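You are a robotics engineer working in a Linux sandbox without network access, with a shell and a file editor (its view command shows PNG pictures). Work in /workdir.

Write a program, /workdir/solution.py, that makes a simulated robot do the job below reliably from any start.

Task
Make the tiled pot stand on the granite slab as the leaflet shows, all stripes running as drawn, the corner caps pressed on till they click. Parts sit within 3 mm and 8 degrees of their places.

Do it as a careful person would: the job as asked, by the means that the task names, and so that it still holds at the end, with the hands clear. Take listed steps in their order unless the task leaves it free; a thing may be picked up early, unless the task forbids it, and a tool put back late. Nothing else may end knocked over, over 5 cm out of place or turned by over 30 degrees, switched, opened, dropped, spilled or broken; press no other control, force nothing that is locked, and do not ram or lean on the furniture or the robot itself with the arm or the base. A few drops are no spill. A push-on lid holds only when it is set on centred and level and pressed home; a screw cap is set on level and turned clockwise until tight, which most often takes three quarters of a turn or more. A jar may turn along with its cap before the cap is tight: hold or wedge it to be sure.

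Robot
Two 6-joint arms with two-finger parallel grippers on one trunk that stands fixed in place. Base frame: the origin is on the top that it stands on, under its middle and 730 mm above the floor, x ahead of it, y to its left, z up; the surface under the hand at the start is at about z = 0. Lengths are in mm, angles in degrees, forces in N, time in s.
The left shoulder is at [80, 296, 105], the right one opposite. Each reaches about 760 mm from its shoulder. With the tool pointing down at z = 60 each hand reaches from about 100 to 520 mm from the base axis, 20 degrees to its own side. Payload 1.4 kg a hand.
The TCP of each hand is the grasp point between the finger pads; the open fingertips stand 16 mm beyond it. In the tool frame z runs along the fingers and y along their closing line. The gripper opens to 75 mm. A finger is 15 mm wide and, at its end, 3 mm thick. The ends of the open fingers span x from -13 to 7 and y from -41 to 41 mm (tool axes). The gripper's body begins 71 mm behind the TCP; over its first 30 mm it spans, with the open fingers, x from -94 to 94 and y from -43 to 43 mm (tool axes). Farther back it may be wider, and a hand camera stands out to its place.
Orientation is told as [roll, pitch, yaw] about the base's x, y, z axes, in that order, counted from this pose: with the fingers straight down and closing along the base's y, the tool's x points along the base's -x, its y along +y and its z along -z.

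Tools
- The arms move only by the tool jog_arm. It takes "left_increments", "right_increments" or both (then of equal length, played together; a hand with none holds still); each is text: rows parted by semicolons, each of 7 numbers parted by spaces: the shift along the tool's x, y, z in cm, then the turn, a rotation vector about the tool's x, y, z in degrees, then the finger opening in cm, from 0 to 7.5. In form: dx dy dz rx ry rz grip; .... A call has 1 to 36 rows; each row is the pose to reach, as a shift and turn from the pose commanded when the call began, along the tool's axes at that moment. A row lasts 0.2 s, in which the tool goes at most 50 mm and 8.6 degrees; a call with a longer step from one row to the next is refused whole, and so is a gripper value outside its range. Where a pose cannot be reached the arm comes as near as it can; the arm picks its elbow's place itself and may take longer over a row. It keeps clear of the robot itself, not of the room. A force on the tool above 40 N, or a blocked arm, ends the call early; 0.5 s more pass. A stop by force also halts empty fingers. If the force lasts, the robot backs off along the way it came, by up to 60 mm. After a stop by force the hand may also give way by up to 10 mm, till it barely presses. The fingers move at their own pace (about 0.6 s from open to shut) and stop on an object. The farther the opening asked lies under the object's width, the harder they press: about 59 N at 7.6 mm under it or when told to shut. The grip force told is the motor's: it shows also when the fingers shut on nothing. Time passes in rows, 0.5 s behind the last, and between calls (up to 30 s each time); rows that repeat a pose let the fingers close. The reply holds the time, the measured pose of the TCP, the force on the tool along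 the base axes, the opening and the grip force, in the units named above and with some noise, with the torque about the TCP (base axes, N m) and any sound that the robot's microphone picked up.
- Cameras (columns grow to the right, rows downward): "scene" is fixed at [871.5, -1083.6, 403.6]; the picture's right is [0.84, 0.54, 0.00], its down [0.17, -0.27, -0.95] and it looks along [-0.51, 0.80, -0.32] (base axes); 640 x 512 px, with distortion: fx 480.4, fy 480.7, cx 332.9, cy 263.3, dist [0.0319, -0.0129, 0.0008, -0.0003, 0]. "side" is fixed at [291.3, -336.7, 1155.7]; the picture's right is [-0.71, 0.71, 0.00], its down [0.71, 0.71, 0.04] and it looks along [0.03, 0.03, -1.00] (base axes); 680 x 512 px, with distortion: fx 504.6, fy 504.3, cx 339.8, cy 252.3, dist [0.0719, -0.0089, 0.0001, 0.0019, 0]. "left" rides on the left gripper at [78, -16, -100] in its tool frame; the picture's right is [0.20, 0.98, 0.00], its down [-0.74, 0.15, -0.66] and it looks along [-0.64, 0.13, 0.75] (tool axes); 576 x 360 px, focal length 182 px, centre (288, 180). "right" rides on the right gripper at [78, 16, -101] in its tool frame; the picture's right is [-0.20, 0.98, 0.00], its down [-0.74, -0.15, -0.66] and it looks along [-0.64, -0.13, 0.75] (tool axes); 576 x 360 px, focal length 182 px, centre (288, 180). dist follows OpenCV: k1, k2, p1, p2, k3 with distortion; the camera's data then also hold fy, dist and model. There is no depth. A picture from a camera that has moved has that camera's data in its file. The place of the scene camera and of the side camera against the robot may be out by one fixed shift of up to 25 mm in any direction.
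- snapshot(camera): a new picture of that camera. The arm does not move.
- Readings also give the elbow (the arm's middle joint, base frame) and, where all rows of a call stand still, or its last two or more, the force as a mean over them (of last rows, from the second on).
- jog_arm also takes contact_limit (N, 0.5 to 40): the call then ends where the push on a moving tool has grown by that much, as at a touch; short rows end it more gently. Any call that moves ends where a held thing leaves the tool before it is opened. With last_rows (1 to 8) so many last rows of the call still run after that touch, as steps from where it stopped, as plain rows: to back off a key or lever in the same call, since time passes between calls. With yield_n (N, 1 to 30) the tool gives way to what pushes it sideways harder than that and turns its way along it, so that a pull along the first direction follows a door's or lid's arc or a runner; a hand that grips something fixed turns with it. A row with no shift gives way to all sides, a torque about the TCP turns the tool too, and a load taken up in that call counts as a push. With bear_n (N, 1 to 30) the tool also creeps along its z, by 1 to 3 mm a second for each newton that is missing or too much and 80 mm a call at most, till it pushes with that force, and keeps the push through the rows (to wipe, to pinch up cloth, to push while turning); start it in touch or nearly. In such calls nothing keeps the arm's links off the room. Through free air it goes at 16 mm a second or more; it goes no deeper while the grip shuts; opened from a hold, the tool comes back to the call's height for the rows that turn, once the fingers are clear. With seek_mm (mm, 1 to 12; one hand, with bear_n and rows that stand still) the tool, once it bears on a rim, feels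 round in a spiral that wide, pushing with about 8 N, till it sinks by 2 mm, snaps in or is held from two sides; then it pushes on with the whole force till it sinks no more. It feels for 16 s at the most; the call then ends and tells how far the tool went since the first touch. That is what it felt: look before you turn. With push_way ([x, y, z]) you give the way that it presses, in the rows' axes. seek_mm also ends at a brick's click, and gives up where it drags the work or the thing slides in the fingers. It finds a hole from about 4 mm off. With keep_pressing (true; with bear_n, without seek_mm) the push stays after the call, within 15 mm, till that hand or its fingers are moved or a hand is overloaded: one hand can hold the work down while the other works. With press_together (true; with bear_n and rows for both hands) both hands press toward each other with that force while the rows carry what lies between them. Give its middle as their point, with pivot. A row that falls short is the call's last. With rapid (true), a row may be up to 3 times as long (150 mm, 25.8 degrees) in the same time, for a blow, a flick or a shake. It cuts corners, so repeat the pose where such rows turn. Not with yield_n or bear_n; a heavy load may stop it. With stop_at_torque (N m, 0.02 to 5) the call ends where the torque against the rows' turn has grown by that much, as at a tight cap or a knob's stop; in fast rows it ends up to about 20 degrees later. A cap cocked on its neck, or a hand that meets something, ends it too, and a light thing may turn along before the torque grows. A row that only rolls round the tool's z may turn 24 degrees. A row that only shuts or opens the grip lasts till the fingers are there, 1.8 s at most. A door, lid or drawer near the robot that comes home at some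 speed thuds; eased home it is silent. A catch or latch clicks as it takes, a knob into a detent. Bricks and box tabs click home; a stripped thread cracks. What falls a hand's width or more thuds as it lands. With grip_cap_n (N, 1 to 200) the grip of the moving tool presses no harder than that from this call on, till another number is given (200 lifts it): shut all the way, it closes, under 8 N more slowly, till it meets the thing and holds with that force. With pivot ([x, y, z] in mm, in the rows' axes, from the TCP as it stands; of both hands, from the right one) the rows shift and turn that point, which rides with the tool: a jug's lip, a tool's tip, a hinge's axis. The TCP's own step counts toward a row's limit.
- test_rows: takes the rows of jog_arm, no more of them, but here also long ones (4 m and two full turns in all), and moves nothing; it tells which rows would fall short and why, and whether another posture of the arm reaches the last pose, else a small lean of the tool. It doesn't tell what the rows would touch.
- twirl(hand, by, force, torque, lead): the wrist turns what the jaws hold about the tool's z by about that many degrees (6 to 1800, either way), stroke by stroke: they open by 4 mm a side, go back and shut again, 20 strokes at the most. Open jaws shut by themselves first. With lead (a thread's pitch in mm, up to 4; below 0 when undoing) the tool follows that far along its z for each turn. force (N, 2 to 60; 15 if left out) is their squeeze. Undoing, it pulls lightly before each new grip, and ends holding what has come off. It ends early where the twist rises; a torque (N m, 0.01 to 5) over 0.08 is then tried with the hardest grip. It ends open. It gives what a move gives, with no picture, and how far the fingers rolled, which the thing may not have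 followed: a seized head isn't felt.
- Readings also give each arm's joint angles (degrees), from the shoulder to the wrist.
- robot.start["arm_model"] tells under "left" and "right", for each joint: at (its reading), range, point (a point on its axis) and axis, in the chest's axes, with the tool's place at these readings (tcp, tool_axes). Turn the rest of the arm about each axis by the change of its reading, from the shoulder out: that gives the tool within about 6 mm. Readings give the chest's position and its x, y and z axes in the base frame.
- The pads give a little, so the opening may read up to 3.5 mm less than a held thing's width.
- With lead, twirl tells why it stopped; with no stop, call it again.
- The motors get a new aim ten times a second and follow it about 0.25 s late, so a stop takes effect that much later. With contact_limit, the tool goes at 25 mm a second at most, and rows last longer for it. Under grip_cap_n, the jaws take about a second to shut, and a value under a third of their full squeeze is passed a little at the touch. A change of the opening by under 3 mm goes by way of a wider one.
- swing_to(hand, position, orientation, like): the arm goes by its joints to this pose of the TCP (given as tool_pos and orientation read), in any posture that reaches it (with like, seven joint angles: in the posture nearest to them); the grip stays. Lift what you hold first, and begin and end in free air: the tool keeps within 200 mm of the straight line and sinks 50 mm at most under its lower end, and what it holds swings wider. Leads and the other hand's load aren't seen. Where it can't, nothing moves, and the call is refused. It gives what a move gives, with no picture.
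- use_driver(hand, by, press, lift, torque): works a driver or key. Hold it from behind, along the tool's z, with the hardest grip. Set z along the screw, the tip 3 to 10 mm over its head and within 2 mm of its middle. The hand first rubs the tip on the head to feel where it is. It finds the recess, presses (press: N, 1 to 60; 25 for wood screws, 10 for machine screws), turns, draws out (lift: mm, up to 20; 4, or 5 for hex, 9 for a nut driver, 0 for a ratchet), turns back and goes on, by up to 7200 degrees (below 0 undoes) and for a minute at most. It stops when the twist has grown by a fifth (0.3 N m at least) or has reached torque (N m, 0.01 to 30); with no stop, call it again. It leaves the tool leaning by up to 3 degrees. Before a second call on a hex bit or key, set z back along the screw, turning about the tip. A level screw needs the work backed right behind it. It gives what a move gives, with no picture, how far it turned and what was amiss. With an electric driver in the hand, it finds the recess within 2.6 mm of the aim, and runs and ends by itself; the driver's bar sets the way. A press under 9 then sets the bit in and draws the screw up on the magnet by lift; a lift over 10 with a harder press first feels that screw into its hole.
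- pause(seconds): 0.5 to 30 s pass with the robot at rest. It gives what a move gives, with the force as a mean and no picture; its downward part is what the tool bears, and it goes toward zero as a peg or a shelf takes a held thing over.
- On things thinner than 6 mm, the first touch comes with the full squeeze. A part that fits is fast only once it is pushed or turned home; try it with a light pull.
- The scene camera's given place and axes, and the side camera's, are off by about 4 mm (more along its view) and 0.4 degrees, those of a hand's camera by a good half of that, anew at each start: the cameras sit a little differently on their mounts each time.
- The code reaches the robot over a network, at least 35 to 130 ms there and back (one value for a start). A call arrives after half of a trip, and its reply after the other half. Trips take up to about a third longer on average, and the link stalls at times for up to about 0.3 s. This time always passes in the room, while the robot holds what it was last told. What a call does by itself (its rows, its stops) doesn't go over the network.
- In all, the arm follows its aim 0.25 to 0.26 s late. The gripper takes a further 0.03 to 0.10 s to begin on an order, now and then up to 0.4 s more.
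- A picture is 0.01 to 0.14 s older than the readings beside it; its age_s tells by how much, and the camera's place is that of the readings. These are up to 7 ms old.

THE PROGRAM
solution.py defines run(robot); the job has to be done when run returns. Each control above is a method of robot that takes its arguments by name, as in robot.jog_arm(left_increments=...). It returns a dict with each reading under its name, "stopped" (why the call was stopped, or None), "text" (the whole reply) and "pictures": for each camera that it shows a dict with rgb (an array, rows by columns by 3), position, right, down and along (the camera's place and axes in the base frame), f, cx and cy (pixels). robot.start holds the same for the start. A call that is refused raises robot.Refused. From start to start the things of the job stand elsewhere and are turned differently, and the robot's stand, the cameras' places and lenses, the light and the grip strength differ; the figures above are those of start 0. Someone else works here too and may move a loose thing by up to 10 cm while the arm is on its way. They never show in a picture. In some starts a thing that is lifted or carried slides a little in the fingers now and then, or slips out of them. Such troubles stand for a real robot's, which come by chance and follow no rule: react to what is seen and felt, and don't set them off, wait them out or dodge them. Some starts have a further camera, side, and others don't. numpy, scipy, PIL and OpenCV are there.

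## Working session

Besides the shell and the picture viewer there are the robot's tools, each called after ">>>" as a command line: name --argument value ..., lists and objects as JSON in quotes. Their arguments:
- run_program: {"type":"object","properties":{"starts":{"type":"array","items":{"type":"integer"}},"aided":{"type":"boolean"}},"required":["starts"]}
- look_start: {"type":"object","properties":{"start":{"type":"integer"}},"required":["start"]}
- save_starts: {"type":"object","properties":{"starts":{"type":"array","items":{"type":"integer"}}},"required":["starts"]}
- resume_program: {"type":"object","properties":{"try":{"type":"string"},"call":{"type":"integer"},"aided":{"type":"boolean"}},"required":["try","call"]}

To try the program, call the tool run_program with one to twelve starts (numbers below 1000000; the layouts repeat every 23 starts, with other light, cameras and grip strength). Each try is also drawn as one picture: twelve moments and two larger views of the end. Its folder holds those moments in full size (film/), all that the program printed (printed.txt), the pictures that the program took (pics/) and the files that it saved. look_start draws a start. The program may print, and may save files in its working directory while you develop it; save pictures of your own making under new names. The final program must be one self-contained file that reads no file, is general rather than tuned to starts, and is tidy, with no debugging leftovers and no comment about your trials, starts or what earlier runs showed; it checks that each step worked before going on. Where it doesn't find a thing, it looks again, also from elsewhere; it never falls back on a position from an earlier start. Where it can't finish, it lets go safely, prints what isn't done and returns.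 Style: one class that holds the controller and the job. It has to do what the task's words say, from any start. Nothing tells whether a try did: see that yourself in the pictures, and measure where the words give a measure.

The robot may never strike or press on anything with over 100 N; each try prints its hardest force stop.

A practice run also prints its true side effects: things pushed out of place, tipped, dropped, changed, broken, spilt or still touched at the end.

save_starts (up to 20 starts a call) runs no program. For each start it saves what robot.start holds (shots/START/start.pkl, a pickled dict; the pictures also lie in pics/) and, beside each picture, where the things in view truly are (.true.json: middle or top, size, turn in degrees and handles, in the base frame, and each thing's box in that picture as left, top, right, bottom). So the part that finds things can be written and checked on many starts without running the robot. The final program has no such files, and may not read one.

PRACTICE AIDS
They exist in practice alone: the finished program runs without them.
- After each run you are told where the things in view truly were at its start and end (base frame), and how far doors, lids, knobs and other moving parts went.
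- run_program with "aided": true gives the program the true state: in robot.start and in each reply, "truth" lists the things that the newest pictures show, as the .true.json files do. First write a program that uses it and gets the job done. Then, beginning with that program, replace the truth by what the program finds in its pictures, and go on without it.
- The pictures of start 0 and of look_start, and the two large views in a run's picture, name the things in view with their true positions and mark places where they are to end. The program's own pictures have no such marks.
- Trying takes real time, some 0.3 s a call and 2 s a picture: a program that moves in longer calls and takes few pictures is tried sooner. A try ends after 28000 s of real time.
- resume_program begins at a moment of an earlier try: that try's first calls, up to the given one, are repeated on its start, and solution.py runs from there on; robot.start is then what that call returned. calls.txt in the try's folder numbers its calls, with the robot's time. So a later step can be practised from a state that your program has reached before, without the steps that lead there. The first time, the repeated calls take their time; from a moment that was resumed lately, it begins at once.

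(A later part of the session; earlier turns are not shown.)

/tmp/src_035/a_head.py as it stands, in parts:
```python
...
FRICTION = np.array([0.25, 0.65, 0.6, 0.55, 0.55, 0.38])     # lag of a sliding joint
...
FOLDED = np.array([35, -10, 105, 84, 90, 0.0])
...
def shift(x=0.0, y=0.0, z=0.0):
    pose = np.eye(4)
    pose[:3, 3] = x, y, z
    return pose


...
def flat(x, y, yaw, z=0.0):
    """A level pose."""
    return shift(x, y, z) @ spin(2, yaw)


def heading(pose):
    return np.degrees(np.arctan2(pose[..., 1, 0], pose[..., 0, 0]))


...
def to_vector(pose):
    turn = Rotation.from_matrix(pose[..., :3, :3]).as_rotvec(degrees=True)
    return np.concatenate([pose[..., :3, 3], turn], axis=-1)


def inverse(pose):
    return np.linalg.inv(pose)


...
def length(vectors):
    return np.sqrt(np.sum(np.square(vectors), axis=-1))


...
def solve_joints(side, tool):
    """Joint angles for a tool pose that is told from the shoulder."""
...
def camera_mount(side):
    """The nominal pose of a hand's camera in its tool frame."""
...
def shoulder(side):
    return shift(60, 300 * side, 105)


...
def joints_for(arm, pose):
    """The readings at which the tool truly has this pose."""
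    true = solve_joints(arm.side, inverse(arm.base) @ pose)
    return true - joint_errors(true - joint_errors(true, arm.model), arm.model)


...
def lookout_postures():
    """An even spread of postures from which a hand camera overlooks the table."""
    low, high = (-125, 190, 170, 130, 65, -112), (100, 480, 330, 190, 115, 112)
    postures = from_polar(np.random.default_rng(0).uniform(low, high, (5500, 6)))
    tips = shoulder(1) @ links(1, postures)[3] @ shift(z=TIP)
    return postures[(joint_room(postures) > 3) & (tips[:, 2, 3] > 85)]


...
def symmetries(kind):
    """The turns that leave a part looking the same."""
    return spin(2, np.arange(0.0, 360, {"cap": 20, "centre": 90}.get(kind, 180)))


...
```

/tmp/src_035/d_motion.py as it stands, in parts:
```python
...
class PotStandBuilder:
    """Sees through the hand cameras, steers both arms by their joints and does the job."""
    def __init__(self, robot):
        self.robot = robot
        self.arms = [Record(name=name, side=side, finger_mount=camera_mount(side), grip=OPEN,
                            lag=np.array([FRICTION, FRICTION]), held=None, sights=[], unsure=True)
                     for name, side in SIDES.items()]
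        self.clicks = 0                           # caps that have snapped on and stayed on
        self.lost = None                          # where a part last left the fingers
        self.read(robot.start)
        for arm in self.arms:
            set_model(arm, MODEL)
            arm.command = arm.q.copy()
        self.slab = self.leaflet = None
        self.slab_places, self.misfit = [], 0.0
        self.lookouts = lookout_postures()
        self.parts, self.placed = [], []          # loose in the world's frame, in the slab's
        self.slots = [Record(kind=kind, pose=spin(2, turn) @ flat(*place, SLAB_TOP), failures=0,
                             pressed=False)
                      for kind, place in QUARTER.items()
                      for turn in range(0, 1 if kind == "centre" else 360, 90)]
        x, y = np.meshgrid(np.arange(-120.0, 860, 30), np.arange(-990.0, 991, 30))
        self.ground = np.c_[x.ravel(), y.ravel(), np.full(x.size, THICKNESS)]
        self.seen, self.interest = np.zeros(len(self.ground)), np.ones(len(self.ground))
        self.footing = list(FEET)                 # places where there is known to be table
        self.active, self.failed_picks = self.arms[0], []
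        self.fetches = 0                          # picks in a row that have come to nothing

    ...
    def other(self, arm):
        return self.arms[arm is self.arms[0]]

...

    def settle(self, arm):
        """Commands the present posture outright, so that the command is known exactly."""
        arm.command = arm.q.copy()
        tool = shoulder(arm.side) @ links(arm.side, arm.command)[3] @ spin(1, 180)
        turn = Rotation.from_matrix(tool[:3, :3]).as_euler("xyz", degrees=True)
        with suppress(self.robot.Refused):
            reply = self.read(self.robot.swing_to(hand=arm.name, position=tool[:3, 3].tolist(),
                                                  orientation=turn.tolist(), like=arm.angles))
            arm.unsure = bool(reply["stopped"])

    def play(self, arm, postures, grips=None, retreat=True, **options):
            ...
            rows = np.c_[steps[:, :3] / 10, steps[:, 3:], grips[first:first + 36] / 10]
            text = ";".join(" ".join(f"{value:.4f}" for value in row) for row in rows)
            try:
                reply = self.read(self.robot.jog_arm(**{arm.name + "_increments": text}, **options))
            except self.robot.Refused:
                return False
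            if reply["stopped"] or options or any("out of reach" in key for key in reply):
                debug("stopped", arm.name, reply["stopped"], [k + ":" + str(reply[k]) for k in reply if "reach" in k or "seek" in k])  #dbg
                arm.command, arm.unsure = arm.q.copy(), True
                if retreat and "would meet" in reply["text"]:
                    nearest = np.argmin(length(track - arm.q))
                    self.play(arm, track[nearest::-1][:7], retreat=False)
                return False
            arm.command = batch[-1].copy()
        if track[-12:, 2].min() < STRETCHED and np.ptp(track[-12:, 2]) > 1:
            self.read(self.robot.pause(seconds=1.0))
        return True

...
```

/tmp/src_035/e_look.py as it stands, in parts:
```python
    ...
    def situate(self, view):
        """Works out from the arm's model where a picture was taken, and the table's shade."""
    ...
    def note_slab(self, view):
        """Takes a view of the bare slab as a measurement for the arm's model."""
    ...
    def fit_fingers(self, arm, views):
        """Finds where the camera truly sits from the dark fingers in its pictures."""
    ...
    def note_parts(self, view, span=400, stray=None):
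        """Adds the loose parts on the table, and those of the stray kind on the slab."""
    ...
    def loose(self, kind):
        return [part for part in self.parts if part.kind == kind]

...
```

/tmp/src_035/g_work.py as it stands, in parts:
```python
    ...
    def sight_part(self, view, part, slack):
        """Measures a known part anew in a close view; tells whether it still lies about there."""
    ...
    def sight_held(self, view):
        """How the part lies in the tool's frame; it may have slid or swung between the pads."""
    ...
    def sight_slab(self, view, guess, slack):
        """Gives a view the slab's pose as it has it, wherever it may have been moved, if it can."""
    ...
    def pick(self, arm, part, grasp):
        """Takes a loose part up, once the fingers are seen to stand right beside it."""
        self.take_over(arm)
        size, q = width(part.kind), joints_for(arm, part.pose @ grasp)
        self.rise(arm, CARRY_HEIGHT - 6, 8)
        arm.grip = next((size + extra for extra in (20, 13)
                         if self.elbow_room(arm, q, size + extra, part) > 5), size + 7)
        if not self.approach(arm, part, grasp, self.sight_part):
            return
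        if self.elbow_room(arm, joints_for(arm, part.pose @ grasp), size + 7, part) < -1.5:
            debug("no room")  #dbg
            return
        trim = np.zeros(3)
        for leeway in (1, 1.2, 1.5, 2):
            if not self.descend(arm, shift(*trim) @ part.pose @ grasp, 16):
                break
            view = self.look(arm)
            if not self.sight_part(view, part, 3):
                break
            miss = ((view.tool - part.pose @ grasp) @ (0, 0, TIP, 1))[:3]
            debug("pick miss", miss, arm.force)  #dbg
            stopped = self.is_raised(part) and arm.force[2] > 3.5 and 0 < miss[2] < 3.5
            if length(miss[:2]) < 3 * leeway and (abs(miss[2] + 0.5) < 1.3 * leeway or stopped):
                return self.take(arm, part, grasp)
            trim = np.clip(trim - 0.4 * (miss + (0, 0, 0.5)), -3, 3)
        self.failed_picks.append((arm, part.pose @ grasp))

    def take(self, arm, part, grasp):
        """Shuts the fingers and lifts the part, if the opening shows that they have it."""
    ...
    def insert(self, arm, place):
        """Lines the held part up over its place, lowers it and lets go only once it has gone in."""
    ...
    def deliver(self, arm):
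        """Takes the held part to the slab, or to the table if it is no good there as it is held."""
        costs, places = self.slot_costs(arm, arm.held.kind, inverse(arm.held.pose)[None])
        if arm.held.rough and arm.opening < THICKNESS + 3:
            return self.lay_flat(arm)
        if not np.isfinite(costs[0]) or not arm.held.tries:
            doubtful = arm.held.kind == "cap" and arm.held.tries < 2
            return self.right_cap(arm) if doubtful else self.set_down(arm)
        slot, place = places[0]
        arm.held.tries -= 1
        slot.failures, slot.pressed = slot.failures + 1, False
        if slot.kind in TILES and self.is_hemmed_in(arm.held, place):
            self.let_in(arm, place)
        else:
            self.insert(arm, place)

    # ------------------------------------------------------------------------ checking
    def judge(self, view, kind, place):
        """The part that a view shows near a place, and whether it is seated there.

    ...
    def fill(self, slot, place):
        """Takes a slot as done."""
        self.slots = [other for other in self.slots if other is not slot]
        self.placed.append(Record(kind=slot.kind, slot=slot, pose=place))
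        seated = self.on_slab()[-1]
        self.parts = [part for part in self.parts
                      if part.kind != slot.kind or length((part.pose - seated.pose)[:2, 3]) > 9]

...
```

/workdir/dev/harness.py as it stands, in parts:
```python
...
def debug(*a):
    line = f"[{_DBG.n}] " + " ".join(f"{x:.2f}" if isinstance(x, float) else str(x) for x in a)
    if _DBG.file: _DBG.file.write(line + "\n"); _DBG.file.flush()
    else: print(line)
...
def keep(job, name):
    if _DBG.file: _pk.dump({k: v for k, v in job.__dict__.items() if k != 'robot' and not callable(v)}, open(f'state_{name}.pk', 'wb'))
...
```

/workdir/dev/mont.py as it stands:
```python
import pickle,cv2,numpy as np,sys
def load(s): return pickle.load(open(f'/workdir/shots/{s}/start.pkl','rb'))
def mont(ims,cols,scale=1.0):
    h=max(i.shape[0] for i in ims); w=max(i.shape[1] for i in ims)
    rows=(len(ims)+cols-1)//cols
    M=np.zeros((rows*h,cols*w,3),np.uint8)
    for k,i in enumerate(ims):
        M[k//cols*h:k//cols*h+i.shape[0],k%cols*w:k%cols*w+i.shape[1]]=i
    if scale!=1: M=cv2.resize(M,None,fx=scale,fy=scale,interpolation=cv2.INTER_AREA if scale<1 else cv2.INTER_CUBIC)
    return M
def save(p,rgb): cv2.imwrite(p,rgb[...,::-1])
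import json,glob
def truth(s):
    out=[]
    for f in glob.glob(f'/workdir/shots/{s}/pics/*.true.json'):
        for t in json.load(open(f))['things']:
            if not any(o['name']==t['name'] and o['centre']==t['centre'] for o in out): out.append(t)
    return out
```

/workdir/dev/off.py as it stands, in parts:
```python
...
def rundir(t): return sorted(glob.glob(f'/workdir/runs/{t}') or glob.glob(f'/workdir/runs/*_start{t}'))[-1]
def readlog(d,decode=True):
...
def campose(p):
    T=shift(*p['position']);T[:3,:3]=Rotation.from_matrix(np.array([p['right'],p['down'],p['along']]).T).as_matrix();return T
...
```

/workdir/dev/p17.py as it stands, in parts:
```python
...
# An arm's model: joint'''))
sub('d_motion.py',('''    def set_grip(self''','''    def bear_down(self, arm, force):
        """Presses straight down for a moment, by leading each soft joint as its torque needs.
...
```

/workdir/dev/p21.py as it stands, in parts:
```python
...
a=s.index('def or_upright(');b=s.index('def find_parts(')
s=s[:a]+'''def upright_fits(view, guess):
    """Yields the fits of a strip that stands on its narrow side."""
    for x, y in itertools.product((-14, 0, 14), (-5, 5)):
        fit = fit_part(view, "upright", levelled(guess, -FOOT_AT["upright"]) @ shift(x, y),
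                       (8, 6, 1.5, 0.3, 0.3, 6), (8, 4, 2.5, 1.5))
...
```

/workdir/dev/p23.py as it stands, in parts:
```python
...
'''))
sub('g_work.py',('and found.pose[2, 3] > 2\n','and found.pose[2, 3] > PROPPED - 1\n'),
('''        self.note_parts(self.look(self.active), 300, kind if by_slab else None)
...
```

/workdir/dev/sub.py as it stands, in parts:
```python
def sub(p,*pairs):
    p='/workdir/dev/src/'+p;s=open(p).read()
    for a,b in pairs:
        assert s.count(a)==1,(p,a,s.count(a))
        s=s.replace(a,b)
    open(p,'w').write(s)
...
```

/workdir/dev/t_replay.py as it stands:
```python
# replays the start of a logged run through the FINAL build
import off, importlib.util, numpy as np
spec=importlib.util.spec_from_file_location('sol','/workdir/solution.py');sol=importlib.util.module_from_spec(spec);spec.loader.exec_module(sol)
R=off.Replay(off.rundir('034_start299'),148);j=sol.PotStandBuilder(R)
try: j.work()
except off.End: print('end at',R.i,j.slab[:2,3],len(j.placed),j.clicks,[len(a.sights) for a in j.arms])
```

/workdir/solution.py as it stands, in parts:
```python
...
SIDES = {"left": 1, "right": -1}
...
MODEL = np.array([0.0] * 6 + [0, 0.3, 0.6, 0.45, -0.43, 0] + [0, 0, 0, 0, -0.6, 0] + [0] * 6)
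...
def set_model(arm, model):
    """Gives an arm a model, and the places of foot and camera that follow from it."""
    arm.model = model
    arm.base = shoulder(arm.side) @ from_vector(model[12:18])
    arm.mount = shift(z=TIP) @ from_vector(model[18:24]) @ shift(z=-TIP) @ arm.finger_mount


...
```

View /workdir/runs/035_start339/film.png

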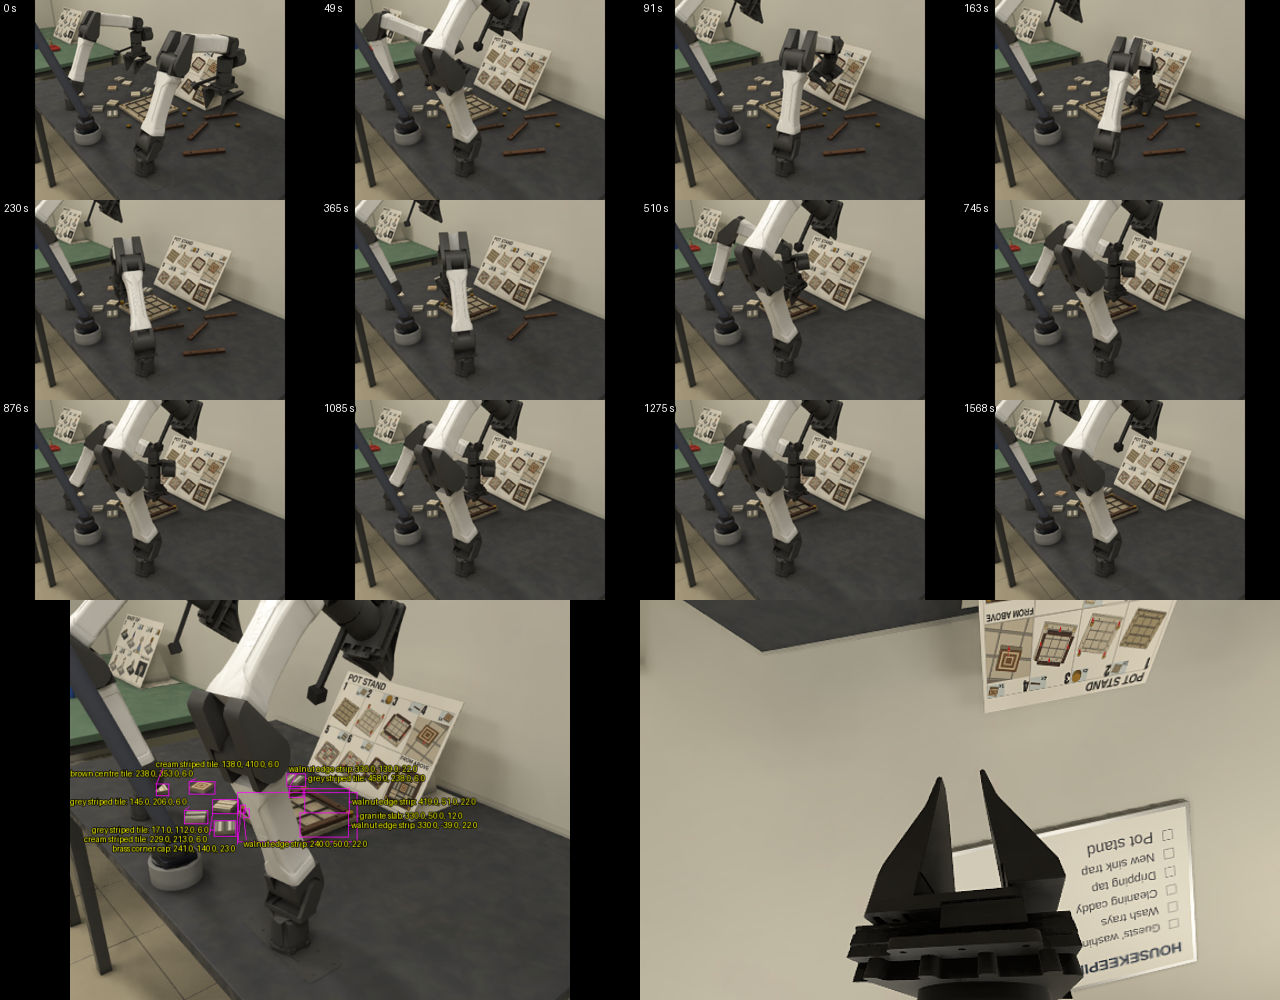

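```bash
cd /workdir/dev; cat > fin.py <<'E'
import glob,cv2,json,numpy as np
from mont import mont
def snaps(d):
    calls=[int(l.split()[0]) for l in open(d+'/calls.txt') if 'snapshot' in l]
    files=sorted(f for f in glob.glob(d+'/pics/*.png') if not f.split('/')[-1].startswith('000'))
    files.sort(key=lambda f:int(f.split('/')[-1].split('_')[0]))
    print(len(calls),len(files))
    return dict(zip(calls,files))
if __name__=='__main__':
    import sys
    S=snaps('/workdir/runs/'+sys.argv[1]);ims=[]
    for c in map(int,sys.argv[2].split(',')):
        im=cv2.imread(S[c]);cv2.putText(im,str(c),(2,14),0,.5,(0,255,0));ims.append(im)
    cv2.imwrite('a.png',mont(ims,3))
E
python3 fin.py 035_start339 263,265,267,271,273,275,277,279,281; cat $(ls /workdir/runs/035_start339/pics/*.json | tail -1)
```

```text
332 332
{"position": [182.4, 302.9, 158.9], "right": [-0.6592, 0.7519, 0.0101], "down": [0.5812, 0.5008, 0.6415], "along": [0.4773, 0.4287, -0.7671], "f": 181.8, "cx": 288.0, "cy": 180.0, "age_s": 0.05}
```

View /workdir/dev/a.png

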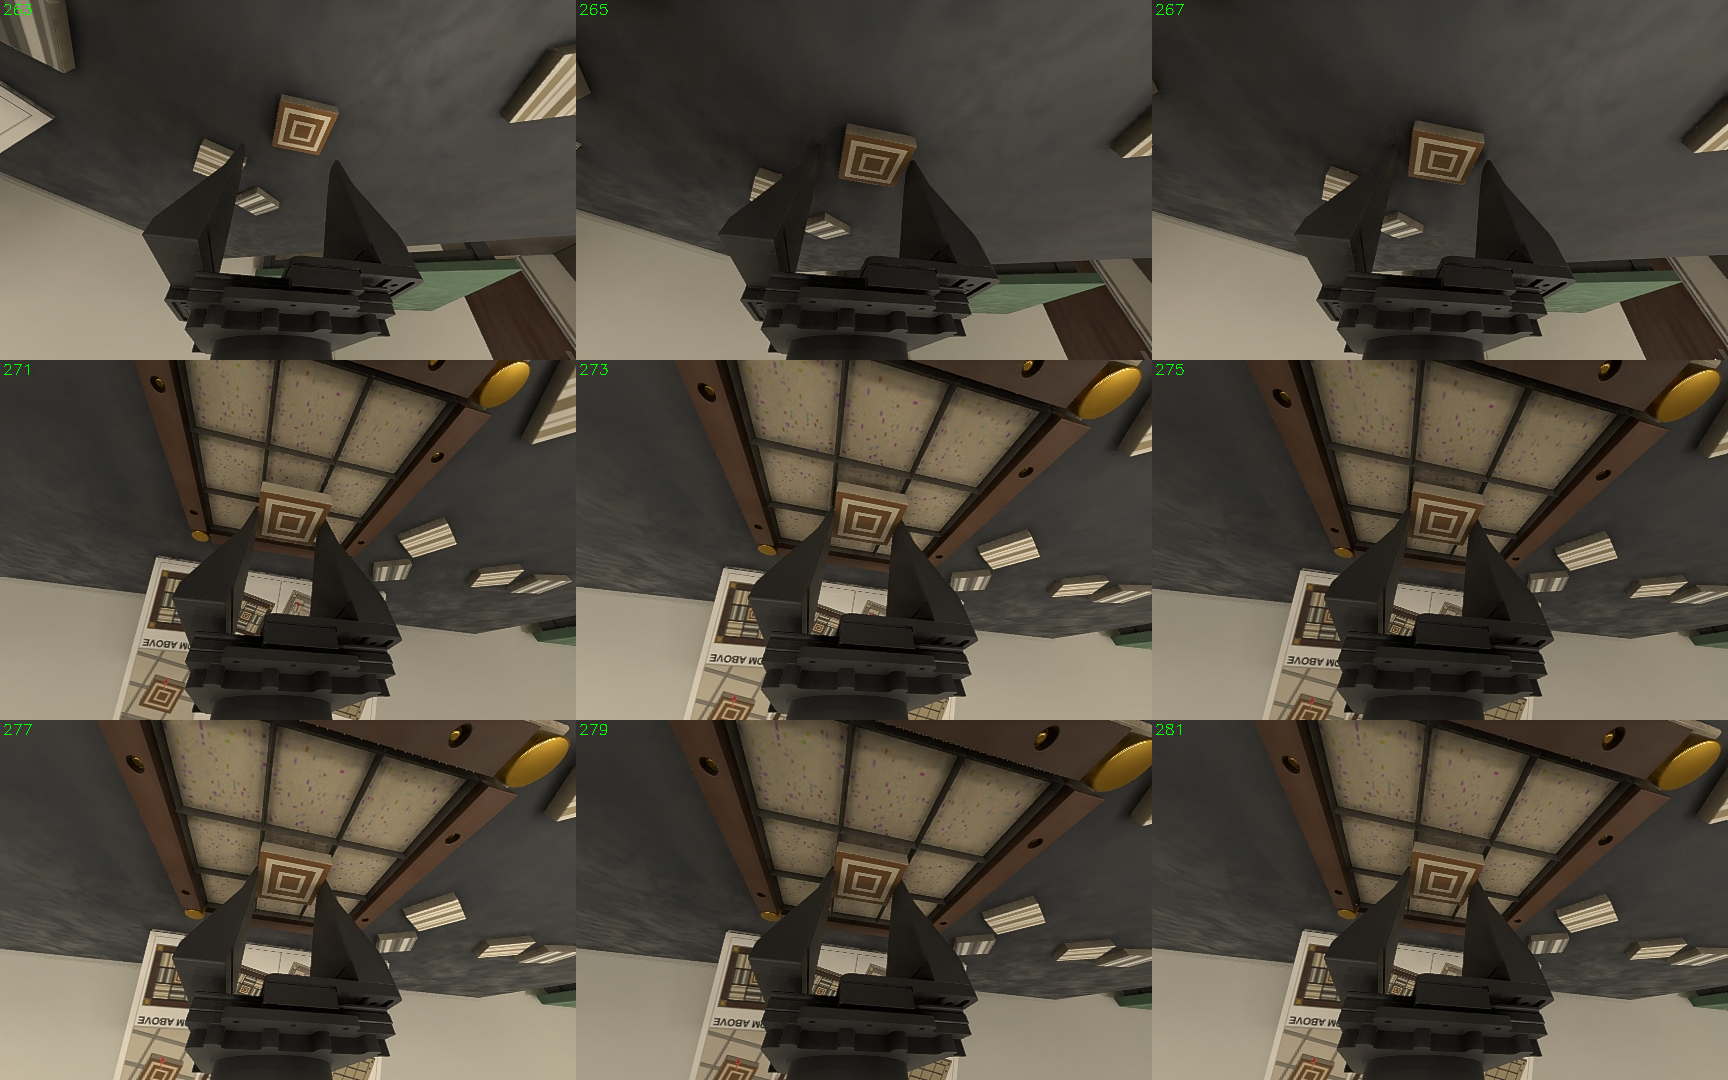

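```bash
cd /workdir/dev; python3 - <<'E'
from off import *
import json
from fin import snaps
S=snaps('/workdir/runs/035_start339')
for c in sorted(S):
    if 260<c<345 or 820<c:
        p=json.load(open(S[c][:-4]+'.json'));side=1 if 'left' in S[c] else -1
        T=campose(p)@inverse(camera_mount(side));q=solve_joints(side,inverse(shoulder(side))@T)
        print(c,side,q,T[:3,3].round(1))
E
grep -h "descend" ../runs/030*/debug.txt | sed -E 's/^\[[0-9]+\] descend //; s/[][]/ /g' | python3 -c "
import sys,numpy as np
np.set_printoptions(precision=2,suppress=True)
A=np.array([l.split()[:15] for l in sys.stdin if len(l.split())>=15],float);A=A[A[:,14]<3.5]
for p in (1,5,25,50,75,95,99): print(p,np.percentile(A[:,:6],p,axis=0),np.percentile(A[:,6:12],p,axis=0))"
```

```text
332 332
261 1 [ 23.16   9.49 100.89  47.92  71.78  96.41] [390.4  56.9 135.3]
263 1 [-16.62   2.83 115.29  53.8   97.1   38.23] [327.5 373.1  61.3]
265 1 [-16.62   5.56 122.28  44.14  97.6   38.04] [325.3 374.1  20. ]
267 1 [-17.21   5.14 122.48  44.43  97.7   37.06] [322. 377.  21.]
271 1 [40.93 21.85 89.72 59.95 96.54 40.51] [333.9  49.9  71. ]
273 1 [40.9  22.52 93.45 55.62 96.99 40.48] [334.4  51.6  50.7]
275 1 [41.09 22.56 93.91 55.12 97.05 40.28] [333.4  51.2  48.5]
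277 1 [41.67 22.56 94.05 54.91 97.43 40.8 ] [331.8  48.8  47.8]
279 1 [41.77 22.7  94.91 53.55 97.43 40.98] [332.1  47.4  43.3]
281 1 [41.63 22.67 93.94 54.96 97.06 41.07] [331.4  47.7  47.7]
283 1 [41.63 23.05 94.34 54.07 97.15 40.89] [332.6  47.2  43.6]
285 1 [41.62 22.99 94.05 54.91 97.29 40.84] [331.3  48.9  45.2]
287 1 [41.74 22.94 94.52 54.   97.14 41.09] [331.6  46.9  43.5]
289 1 [41.7  22.99 93.91 54.8  97.27 41.07] [331.9  47.5  45.8]
293 1 [41.48 22.99 89.04 59.98 97.06 40.9 ] [334.4  46.5  66.9]
295 1 [41.46 23.03 93.41 55.59 96.82 40.86] [331.5  48.4  47.8]
297 1 [41.67 22.6  95.04 53.32 97.11 40.82] [332.3  47.   43.4]
299 1 [41.83 22.57 93.94 54.67 97.41 41.1 ] [332.2  46.6  48.3]
301 1 [41.61 22.58 93.54 54.95 97.21 40.84] [333.4  46.9  49.9]
303 1 [41.83 22.64 93.98 54.67 97.41 40.97] [332.   47.   47.6]
305 1 [41.72 22.6  94.07 54.75 97.19 40.79] [331.5  47.7  47.5]
307 1 [41.68 22.63 94.97 53.51 97.37 41.17] [332.4  47.6  43.5]
309 1 [41.83 22.6  94.34 54.46 97.56 41.22] [331.5  47.7  46.3]
311 1 [41.77 22.82 94.68 53.73 97.33 41.24] [332.2  46.8  43.6]
315 1 [-16.91 -17.1  134.42  52.03  93.26  12.31] [241.5 355.3  53.8]
320 1 [-17.66  -6.57 124.97  62.61  90.58  12.45] [240.2 349.2  63.9]
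322 1 [-17.08  -3.56 132.25  52.49  90.36  12.14] [238.7 346.3  22.8]
324 1 [-18.53  -2.85 131.88  52.38  90.28  10.45] [238.5 352.3  21.8]
328 1 [ 46.46  30.87  77.02  72.22  88.95 -43.5 ] [337.8  47.1  72.7]
330 1 [ 46.12  31.03  81.27  68.07  89.1  -44.6 ] [338.7  51.1  53.2]
332 1 [ 46.72  31.29  81.14  68.17  89.54 -43.6 ] [336.2  49.   52.4]
334 1 [ 46.68  31.47  81.24  67.96  88.99 -43.98] [335.7  47.9  50.5]
336 1 [ 47.11  31.65  81.21  67.69  89.39 -43.16] [334.7  45.9  49.5]
338 1 [ 46.93  31.68  81.36  67.71  89.06 -43.52] [334.5  46.7  48.7]
340 1 [ 47.07  31.63  80.99  68.09  89.32 -43.37] [334.5  46.3  50.7]
342 1 [ 47.07  31.66  81.42  67.54  89.19 -43.42] [334.4  46.   48.5]
344 1 [ 47.03  31.67  81.33  67.63  89.16 -43.39] [334.6  46.   48.8]
822 1 [ 46.78  31.22  81.52  67.54  89.07 -43.31] [335.3  47.2  50.8]
824 1 [ 46.67  31.47  81.7   67.3   89.01 -43.38] [335.7  47.6  48.4]
828 1 [-18.68  -4.57 125.5   60.93  90.24  10.29] [241.2 353.7  54.9]
833 1 [-17.23  -5.54 124.21  62.61  90.36  12.43] [243.9 348.2  63.6]
835 1 [-16.03  -2.68 131.91  51.65  90.27  11.98] [243.6 344.1  20.6]
837 1 [-17.14  -2.54 131.42  52.46  90.32  10.49] [241.6 348.6  22.4]
841 1 [-19.26  -5.42 125.73  60.96  90.11  10.27] [240.2 355.   56.7]
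1 [-0.27 -0.83 -0.99 -0.97 -0.43 -0.38] [ 0.06  0.23 -0.24  0.17  0.28  0.14]
5 [-0.2  -0.45 -0.67 -0.62 -0.3  -0.26] [0.12 0.38 0.02 0.31 0.35 0.21]
25 [-0.08 -0.16 -0.25 -0.22 -0.11 -0.1 ] [0.19 0.56 0.28 0.5  0.45 0.31]
50 [ 0.    0.   -0.03 -0.01  0.    0.  ] [0.24 0.66 0.43 0.6  0.53 0.38]
75 [0.07 0.17 0.19 0.17 0.11 0.1 ] [0.27 0.78 0.59 0.7  0.59 0.45]
95 [0.18 0.45 0.65 0.5  0.26 0.26] [0.35 1.09 0.83 0.93 0.7  0.53]
99 [0.27 0.71 1.01 0.75 0.32 0.41] [0.39 1.3  1.01 1.1  0.78 0.63]
```

```bash
cd /workdir/dev; cat > t_339.py <<'E'
from off import *
import off,json
off.debug=lambda *a:0
from fin import snaps
S=snaps('/workdir/runs/035_start339')
class Fake:
    class Refused(Exception): pass
    start=readlog(rundir('034_start299'),False)[0][2]
    def snapshot(s,camera):
        p=json.load(open(S[s.c][:-4]+'.json'));p['rgb']=cv2.imread(S[s.c])[...,::-1].copy();return {'pictures':{camera:p}}
R=Fake();j=PotStandBuilder(R)
def look(c):
    R.c=c;arm=j.arms['right' in S[c]];return j.look(arm)
C=sorted(S);views=[]
for k in (0,5):
    vs=[look(c) for c in C[k:k+5]];j.fit_fingers(vs[0].arm,vs)
    for v in vs: j.situate(v);j.note_slab(v)
for c in C[10:26]: j.note_slab(look(c))
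print(C[25],[len(a.sights) for a in j.arms],j.misfit,j.slab[:2,3],heading(j.slab),j.arms[0].model, (j.arms[0].finger_mount-camera_mount(1))[:3,3])
for s in list(j.slots):
    if s.kind in('cap','strip'): j.fill(s,s.pose)
arm=j.arms[0];arm.opening=68;v=look(263);j.note_parts(v);part=j.loose('centre')[0]
for c in (263,265,267):
    v=look(c);j.sight_part(v,part,6);print(c,to_vector(inverse(v.tool)@part.pose),part.pose[:3,3])
arm.opening=47;arm.held=Record(kind='centre',pose=inverse(v.tool)@part.pose,rough=False);arm.held.pose[1,3]=0
for c in C:
    if 270<c<312:
        v=look(c);seen=v.tool@j.sight_held(v);ok=j.sight_slab(v,j.slab,6)
        goal=min(v.slab@flat(0,0,0,16)@symmetries('centre'),key=lambda g:length(to_vector(inverse(g)@seen)[3:]))
        want=joints_for(arm,shift(z=9.6)@goal@inverse(seen)@v.tool)
        print(c,ok,to_vector(inverse(goal)@seen),'dq',want-v.q)
pickle.dump(1,open('/tmp/x','wb'))
E
python3 t_339.py
```

```text
332 332
69 [11, 12] 106.08401834585555 [337.54  51.06] 0.1255111511021492 [-0.25 -0.18  0.33 -1.3  -0.35  0.27  0.    0.32  0.58  0.36 -0.31  0.    4.31  0.56 -0.58  0.18 -1.2   0.01  0.18 -0.14  0.33  0.06  0.05  0.01] [-1.7  -1.11 -0.29]
263 [   9.09    9.99   60.02    0.33 -168.68    1.04] [327.36 381.48   1.24]
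265 [   1.03    5.71   20.33    0.56 -168.46    0.67] [328.43 380.58   0.83]
267 [   1.74    0.07   21.15    0.11 -168.53    0.3 ] [329.47 379.89   0.93]
271 True [ 5.37 -0.48 33.07 -0.4  -0.25  0.26] dq [ 0.61  0.5   4.72 -4.72  0.19  0.32]
273 True [ 6.1   1.64 12.72 -0.15 -0.14  0.31] dq [ 0.81 -0.38  1.24 -0.6   0.09  0.49]
275 True [ 4.99  1.11 10.6  -0.07 -0.11 -0.12] dq [ 0.62 -0.45  0.85 -0.18  0.09  0.73]
277 True [ 3.48 -1.06  9.83  0.08 -0.42 -0.11] dq [ 0.05 -0.43  0.66  0.06 -0.31  0.22]
279 True [ 4.06 -2.29  5.73 -0.17 -0.69 -0.01] dq [-0.03 -0.56 -0.13  1.33 -0.33  0.03]
281 True [ 3.11 -2.15  9.74 -0.27 -0.17  0.11] dq [ 0.11 -0.49  0.71  0.09  0.08 -0.02]
283 True [ 4.15 -2.62  6.   -0.16 -0.16 -0.08] dq [ 0.12 -0.99  0.55  0.7   0.05  0.19]
285 True [ 2.83 -0.95  6.99  0.23  0.1  -0.03] dq [ 0.11 -0.94  0.72  0.01 -0.09  0.16]
287 True [ 3.16 -2.96  6.04 -0.12 -0.06  0.01] dq [-0.   -0.97  0.54  0.57  0.05 -0.02]
289 True [ 3.39 -2.21  7.47  0.08 -0.1   0.1 ] dq [ 0.02 -0.94  0.83  0.13 -0.13 -0.06]
293 True [ 5.44 -4.39 28.52  0.19 -0.15  0.02] dq [-0.03 -0.71  5.4  -4.69 -0.25 -0.01]
295 True [ 3.03 -1.52  9.81 -0.09  0.47  0.06] dq [ 0.32 -0.96  1.4  -0.7   0.41  0.21]
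297 True [ 3.98 -2.71  6.04 -0.47 -0.34 -0.12] dq [ 0.15 -0.64  0.03  1.21  0.17  0.24]
299 True [ 3.81 -3.32 10.25 -0.24 -0.5   0.05] dq [-0.07 -0.52  0.87  0.18 -0.17 -0.1 ]
301 True [ 5.51 -3.11 11.88 -0.45 -0.4   0.01] dq [ 0.24 -0.61  1.36 -0.12  0.11  0.21]
303 True [ 3.64 -2.94  9.5  -0.12 -0.39 -0.03] dq [-0.05 -0.63  0.86  0.15 -0.16  0.  ]
305 True [ 3.32 -2.26  9.51 -0.21 -0.11 -0.16] dq [ 0.12 -0.62  0.84  0.04  0.13  0.26]
307 True [ 4.07 -2.46  5.94 -0.33 -0.38  0.2 ] dq [ 0.12 -0.7   0.1   1.09 -0.02 -0.08]
309 True [ 3.39 -2.09  8.15 -0.03 -0.4   0.14] dq [-0.02 -0.6   0.5   0.4  -0.27 -0.13]
311 True [ 3.99 -2.86  6.07 -0.3  -0.23  0.18] dq [ 0.1  -0.86  0.38  0.85  0.06 -0.09]
```

```bash
cd /workdir/dev; python3 - <<'E'
from off import *
import json
from fin import snaps
LO=np.vstack([lookout_postures()]+[np.r_[35,FOLDED[1:5],r] for r in (-110,-55,0,55,110)])
for run in ('035_start339','035_start336'):
    S=snaps('/workdir/runs/'+run)
    for c in sorted(S):
        if c<262 and 'left' in S[c]:
            p=json.load(open(S[c][:-4]+'.json'));side=1
            T=campose(p)@inverse(camera_mount(side));q=solve_joints(side,inverse(shoulder(side))@T)
            k=length(LO-q).argmin()
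            if length(LO[k]-q)<5: print(c,LO[k].round(0),q-LO[k])
E
grep -n swing ../runs/035_start339/calls.txt; grep -n "def lookout_postures" -A22 src/a_head.py
```

```text
332 332
6 [  35.  -10.  105.   84.   90. -110.] [-0.33 -0.09 -0.16 -0.39 -0.51  0.22]
8 [ 35. -10. 105.  84.  90. -55.] [-0.33 -0.08 -0.19 -0.23 -0.37 -0.71]
10 [ 35. -10. 105.  84.  90.   0.] [-0.31 -0.12 -0.13 -0.26 -0.42 -0.65]
12 [ 35. -10. 105.  84.  90.  55.] [-0.19 -0.1  -0.07 -0.36 -0.29 -0.45]
14 [ 35. -10. 105.  84.  90. 110.] [-0.29 -0.13 -0.07 -0.24 -0.3  -0.58]
28 [ 46.  -8. 119.  39.  94.  34.] [-0.25 -0.2  -0.61  0.29 -0.42  0.38]
31 [ 53.  30.  64.  82. 114. 112.] [-0.38 -0.66  0.62 -0.56 -0.8  -0.72]
34 [ 21.  -3. 115.  43.  68.  76.] [ 0.28  0.91 -0.61  0.41  0.6   0.39]
36 [ 53.  19.  82.  77. 102.  18.] [-0.4  -0.43  0.38 -0.28 -0.58  0.28]
38 [ 73. -10. 114.  64. 114. -65.] [-0.42  0.51 -0.39  0.06 -0.58  0.08]
41 [42. 22. 69. 73. 71. 32.] [ 0.18 -0.65  0.55 -0.3   0.63 -0.37]
259 [ 46.  -8. 119.  39.  94.  34.] [-0.48  0.2  -1.49  0.1  -0.63 -0.37]
261 [ 23.   9. 102.  48.  72.  97.] [ 0.18  0.71 -1.15 -0.16  0.16 -0.3 ]
174 174
6 [  35.  -10.  105.   84.   90. -110.] [-0.46 -0.22  0.11 -0.33 -0.42  0.12]
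8 [ 35. -10. 105.  84.  90. -55.] [-0.34 -0.21  0.1  -0.21 -0.39 -0.9 ]
10 [ 35. -10. 105.  84.  90.   0.] [-0.18 -0.05  0.04 -0.14 -0.19 -0.29]
12 [ 35. -10. 105.  84.  90.  55.] [-0.1   0.09  0.01 -0.21 -0.14 -0.39]
14 [ 35. -10. 105.  84.  90. 110.] [-0.41  0.05 -0.   -0.17 -0.27 -1.03]
28 [ 40.  -4. 111.  57. 107.  30.] [-0.33 -0.29 -0.32  0.4  -0.68  0.06]
30 [ 11.  -7. 112.  45.  69. -75.] [ 0.18  0.69 -0.44  0.37  0.55  0.37]
33 [-26.  40.  59.  80.  66. 104.] [ 0.28 -0.63  0.37 -0.24  0.61 -0.61]
36 [  7.   9. 103.  54.  71.  54.] [-0.22  0.98 -0.74  0.69 -0.56  0.31]
38 [  58.   12.   91.   77.  113. -102.] [-0.49 -0.23  0.42 -0.43 -0.68  0.14]
40 [ 12.  20.  77.  84.  79. -58.] [ 0.25 -0.5   0.41 -0.12  0.65 -0.46]
2:2 6.6 s swing_to
4:4 13.2 s swing_to
158:158 298.3 s swing_to
329:def lookout_postures():
330-    """An even spread of postures from which a hand camera overlooks the table."""
331-    low, high = (-125, 190, 170, 130, 65, -112), (100, 480, 330, 190, 115, 112)
332-    postures = from_polar(np.random.default_rng(0).uniform(low, high, (5500, 6)))
333-    tips = shoulder(1) @ links(1, postures)[3] @ shift(z=TIP)
334-    return postures[(joint_room(postures) > 3) & (tips[:, 2, 3] > 85)]
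335-
336-
337-def finger_corners(opening):
338-    """Corners in the tool frame, by finger, section and corner."""
339-    return np.array([[[(x, sign * (opening / 2 + y), z) for x in (back, front) for y in (0, thick)]
340-                      for z, back, front, thick in FINGER] for sign in (1, -1)])
341-
342-
343-def hand_points(opening, held=None):
344-    """The corners of the fingers and of what they hold, in the tool frame."""
345-    load = [] if held is None else [carry(held.pose, outline(held.kind))]
346-    return np.vstack([finger_corners(opening).reshape(-1, 3), *load])
347-
348-
349-def arm_balls(arm, q):
350-    """Centres and radii of the balls that cover an arm but for its fingers."""
351-    balls = [part.copy() for part in BALLS]
```

```bash
cd /workdir/dev; cat > t_drift.py <<'E'
from off import *
for d in sorted(glob.glob('/workdir/runs/0[23]*_start*')):
    if not os.path.exists(d+'/log.pk'): continue
    sw=[int(l.split()[0]) for l in open(d+'/calls.txt') if 'swing' in l]
    if len(sw)<3 or sw[0]!=2: continue
    L=readlog(d,False)
    D={}
    for l in open(d+'/debug.txt'):
        m=re.match(r'\[(\d+)\] descend (.*)',l)
        if m:
            v=np.array(re.findall(r'-?\d+\.\d*',m[2]),float)
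            if v[14]<3.5: D[int(m[1])]=v[:6]+v[6:12]
    side=lambda c:'left' if 'left_increments' in L[c][1] else 'right'
    last=-99
    for c in sw[2:]:
        if c>=len(L) or L[c][0]!='swing_to': continue
        h=L[c][1]['hand'];why=[k for i in range(c-8,c) for k in L[i][1] if k in('bear_n','contact_limit')]+[str(L[i][2]['stopped'])[:12] for i in range(c-8,c) if isinstance(L[i][2],dict) and L[i][2].get('stopped')]
        nxt=min([s for s in sw if s>c and s<len(L) and L[s][1].get('hand')!=h]+[9999])
        aft=[D[k] for k in sorted(D) if c<k<nxt and side(k)!=h][:12]
        if len(aft)>4 and c-last>30: print(d[-12:],c,h,why,'other after',np.abs(np.array(aft)-FRICTION).mean(0))
        last=c
E
timeout 100 python3 t_drift.py
```

```text
021_start124 124 right [] other after [0.1  0.2  0.21 0.2  0.12 0.2 ]
025_start238 153 left ['bear_n', 'stopped in r'] other after [0.05 0.3  0.29 0.34 0.1  0.09]
025_start239 110 right [] other after [0.05 0.11 0.24 0.23 0.1  0.13]
025_start241 154 left ['bear_n', 'stopped in r'] other after [0.05 0.28 0.42 0.41 0.09 0.12]
026_start231 144 left ['bear_n', 'stopped in r'] other after [0.1  0.34 0.51 0.42 0.14 0.08]
026_start241 157 left ['bear_n', 'stopped in r'] other after [0.08 0.2  0.81 0.49 0.11 0.11]
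026_start247 168 right ['bear_n', 'stopped in r'] other after [0.24 0.35 0.55 0.12 0.33 0.32]
026_start249 148 left ['stopped in r'] other after [0.22 1.04 3.42 1.94 0.09 0.17]
026_start249 282 left [] other after [0.24 1.13 3.98 2.25 0.09 0.18]
027_start217 210 left ['stopped in r'] other after [0.3  0.64 0.75 0.53 0.48 0.47]
028_start247 159 right ['bear_n', 'stopped in r'] other after [0.38 0.18 0.33 0.19 0.6  0.43]
030_start264 145 left ['bear_n', 'stopped in r'] other after [0.17 0.39 0.57 0.37 0.12 0.2 ]
030_start268 284 left ['stopped in r'] other after [0.15 0.09 0.29 0.16 0.2  0.21]
```

```bash
cd /workdir/dev; PYTHONPATH=. python3 - <<'E'
from sub import sub
sub('d_motion.py',
('''                arm.command, arm.unsure = arm.q.copy(), True
''','''                arm.command = arm.q.copy()
                arm.unsure = self.other(arm).unsure = True       # a stop resets both commands
'''),
('''                            lag=np.array([FRICTION, FRICTION]), held=None, sights=[], unsure=True)
                     for name, side in SIDES.items()]''','''                            held=None, sights=[]) for name, side in SIDES.items()]'''),
('''            set_model(arm, MODEL)
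            arm.command = arm.q.copy()
''','''            set_model(arm, MODEL)
            arm.command = arm.q.copy()
            self.distrust(arm)
'''),
('''    def settle(self, arm):
''','''    def distrust(self, arm):
        """Has an arm's command set outright before its next move, and its lags learnt anew."""
        arm.unsure, arm.lag = True, np.array([FRICTION, FRICTION])

    def settle(self, arm):
'''))
sub('g_work.py',
('''            trim = np.clip(trim - 0.4 * (miss + (0, 0, 0.5)), -3, 3)
''','''            trim = np.clip(trim - 0.4 * (miss + (0, 0, 0.5)), -3, 3)
        else:
            self.distrust(arm)
'''),
('''        else:
            self.insert(arm, place)
''','''        else:
            self.insert(arm, place)
        if arm.held is not None:
            self.distrust(arm)
'''))
E
./build.sh final; grep -c "debug\|keep(\|_DBG\|_tb" ../solution.py; awk 'length>100' ../solution.py | wc -l; diff /tmp/solution_035.py ../solution.py; timeout 100 python3 t_replay.py; rm -rf /tmp/src_036; cp -r src /tmp/src_036
```

```text
2540 ../solution.py
0
0
1168,1169c1168
<                             lag=np.array([FRICTION, FRICTION]), held=None, sights=[], unsure=True)
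<                      for name, side in SIDES.items()]
---
>                             held=None, sights=[]) for name, side in SIDES.items()]
1175a1175
>             self.distrust(arm)
1210a1211,1214
>     def distrust(self, arm):
>         """Has an arm's command set outright before its next move, and its lags learnt anew."""
>         arm.unsure, arm.lag = True, np.array([FRICTION, FRICTION])
> 
1241c1245,1246
<                 arm.command, arm.unsure = arm.q.copy(), True
---
>                 arm.command = arm.q.copy()
>                 arm.unsure = self.other(arm).unsure = True       # a stop resets both commands
2065a2071,2072
>         else:
>             self.distrust(arm)
2326a2334,2335
>         if arm.held is not None:
>             self.distrust(arm)
diverged 148 jog_arm snapshot
end at 148 [ 351.3  -348.15] 3 3 [9, 9]
```

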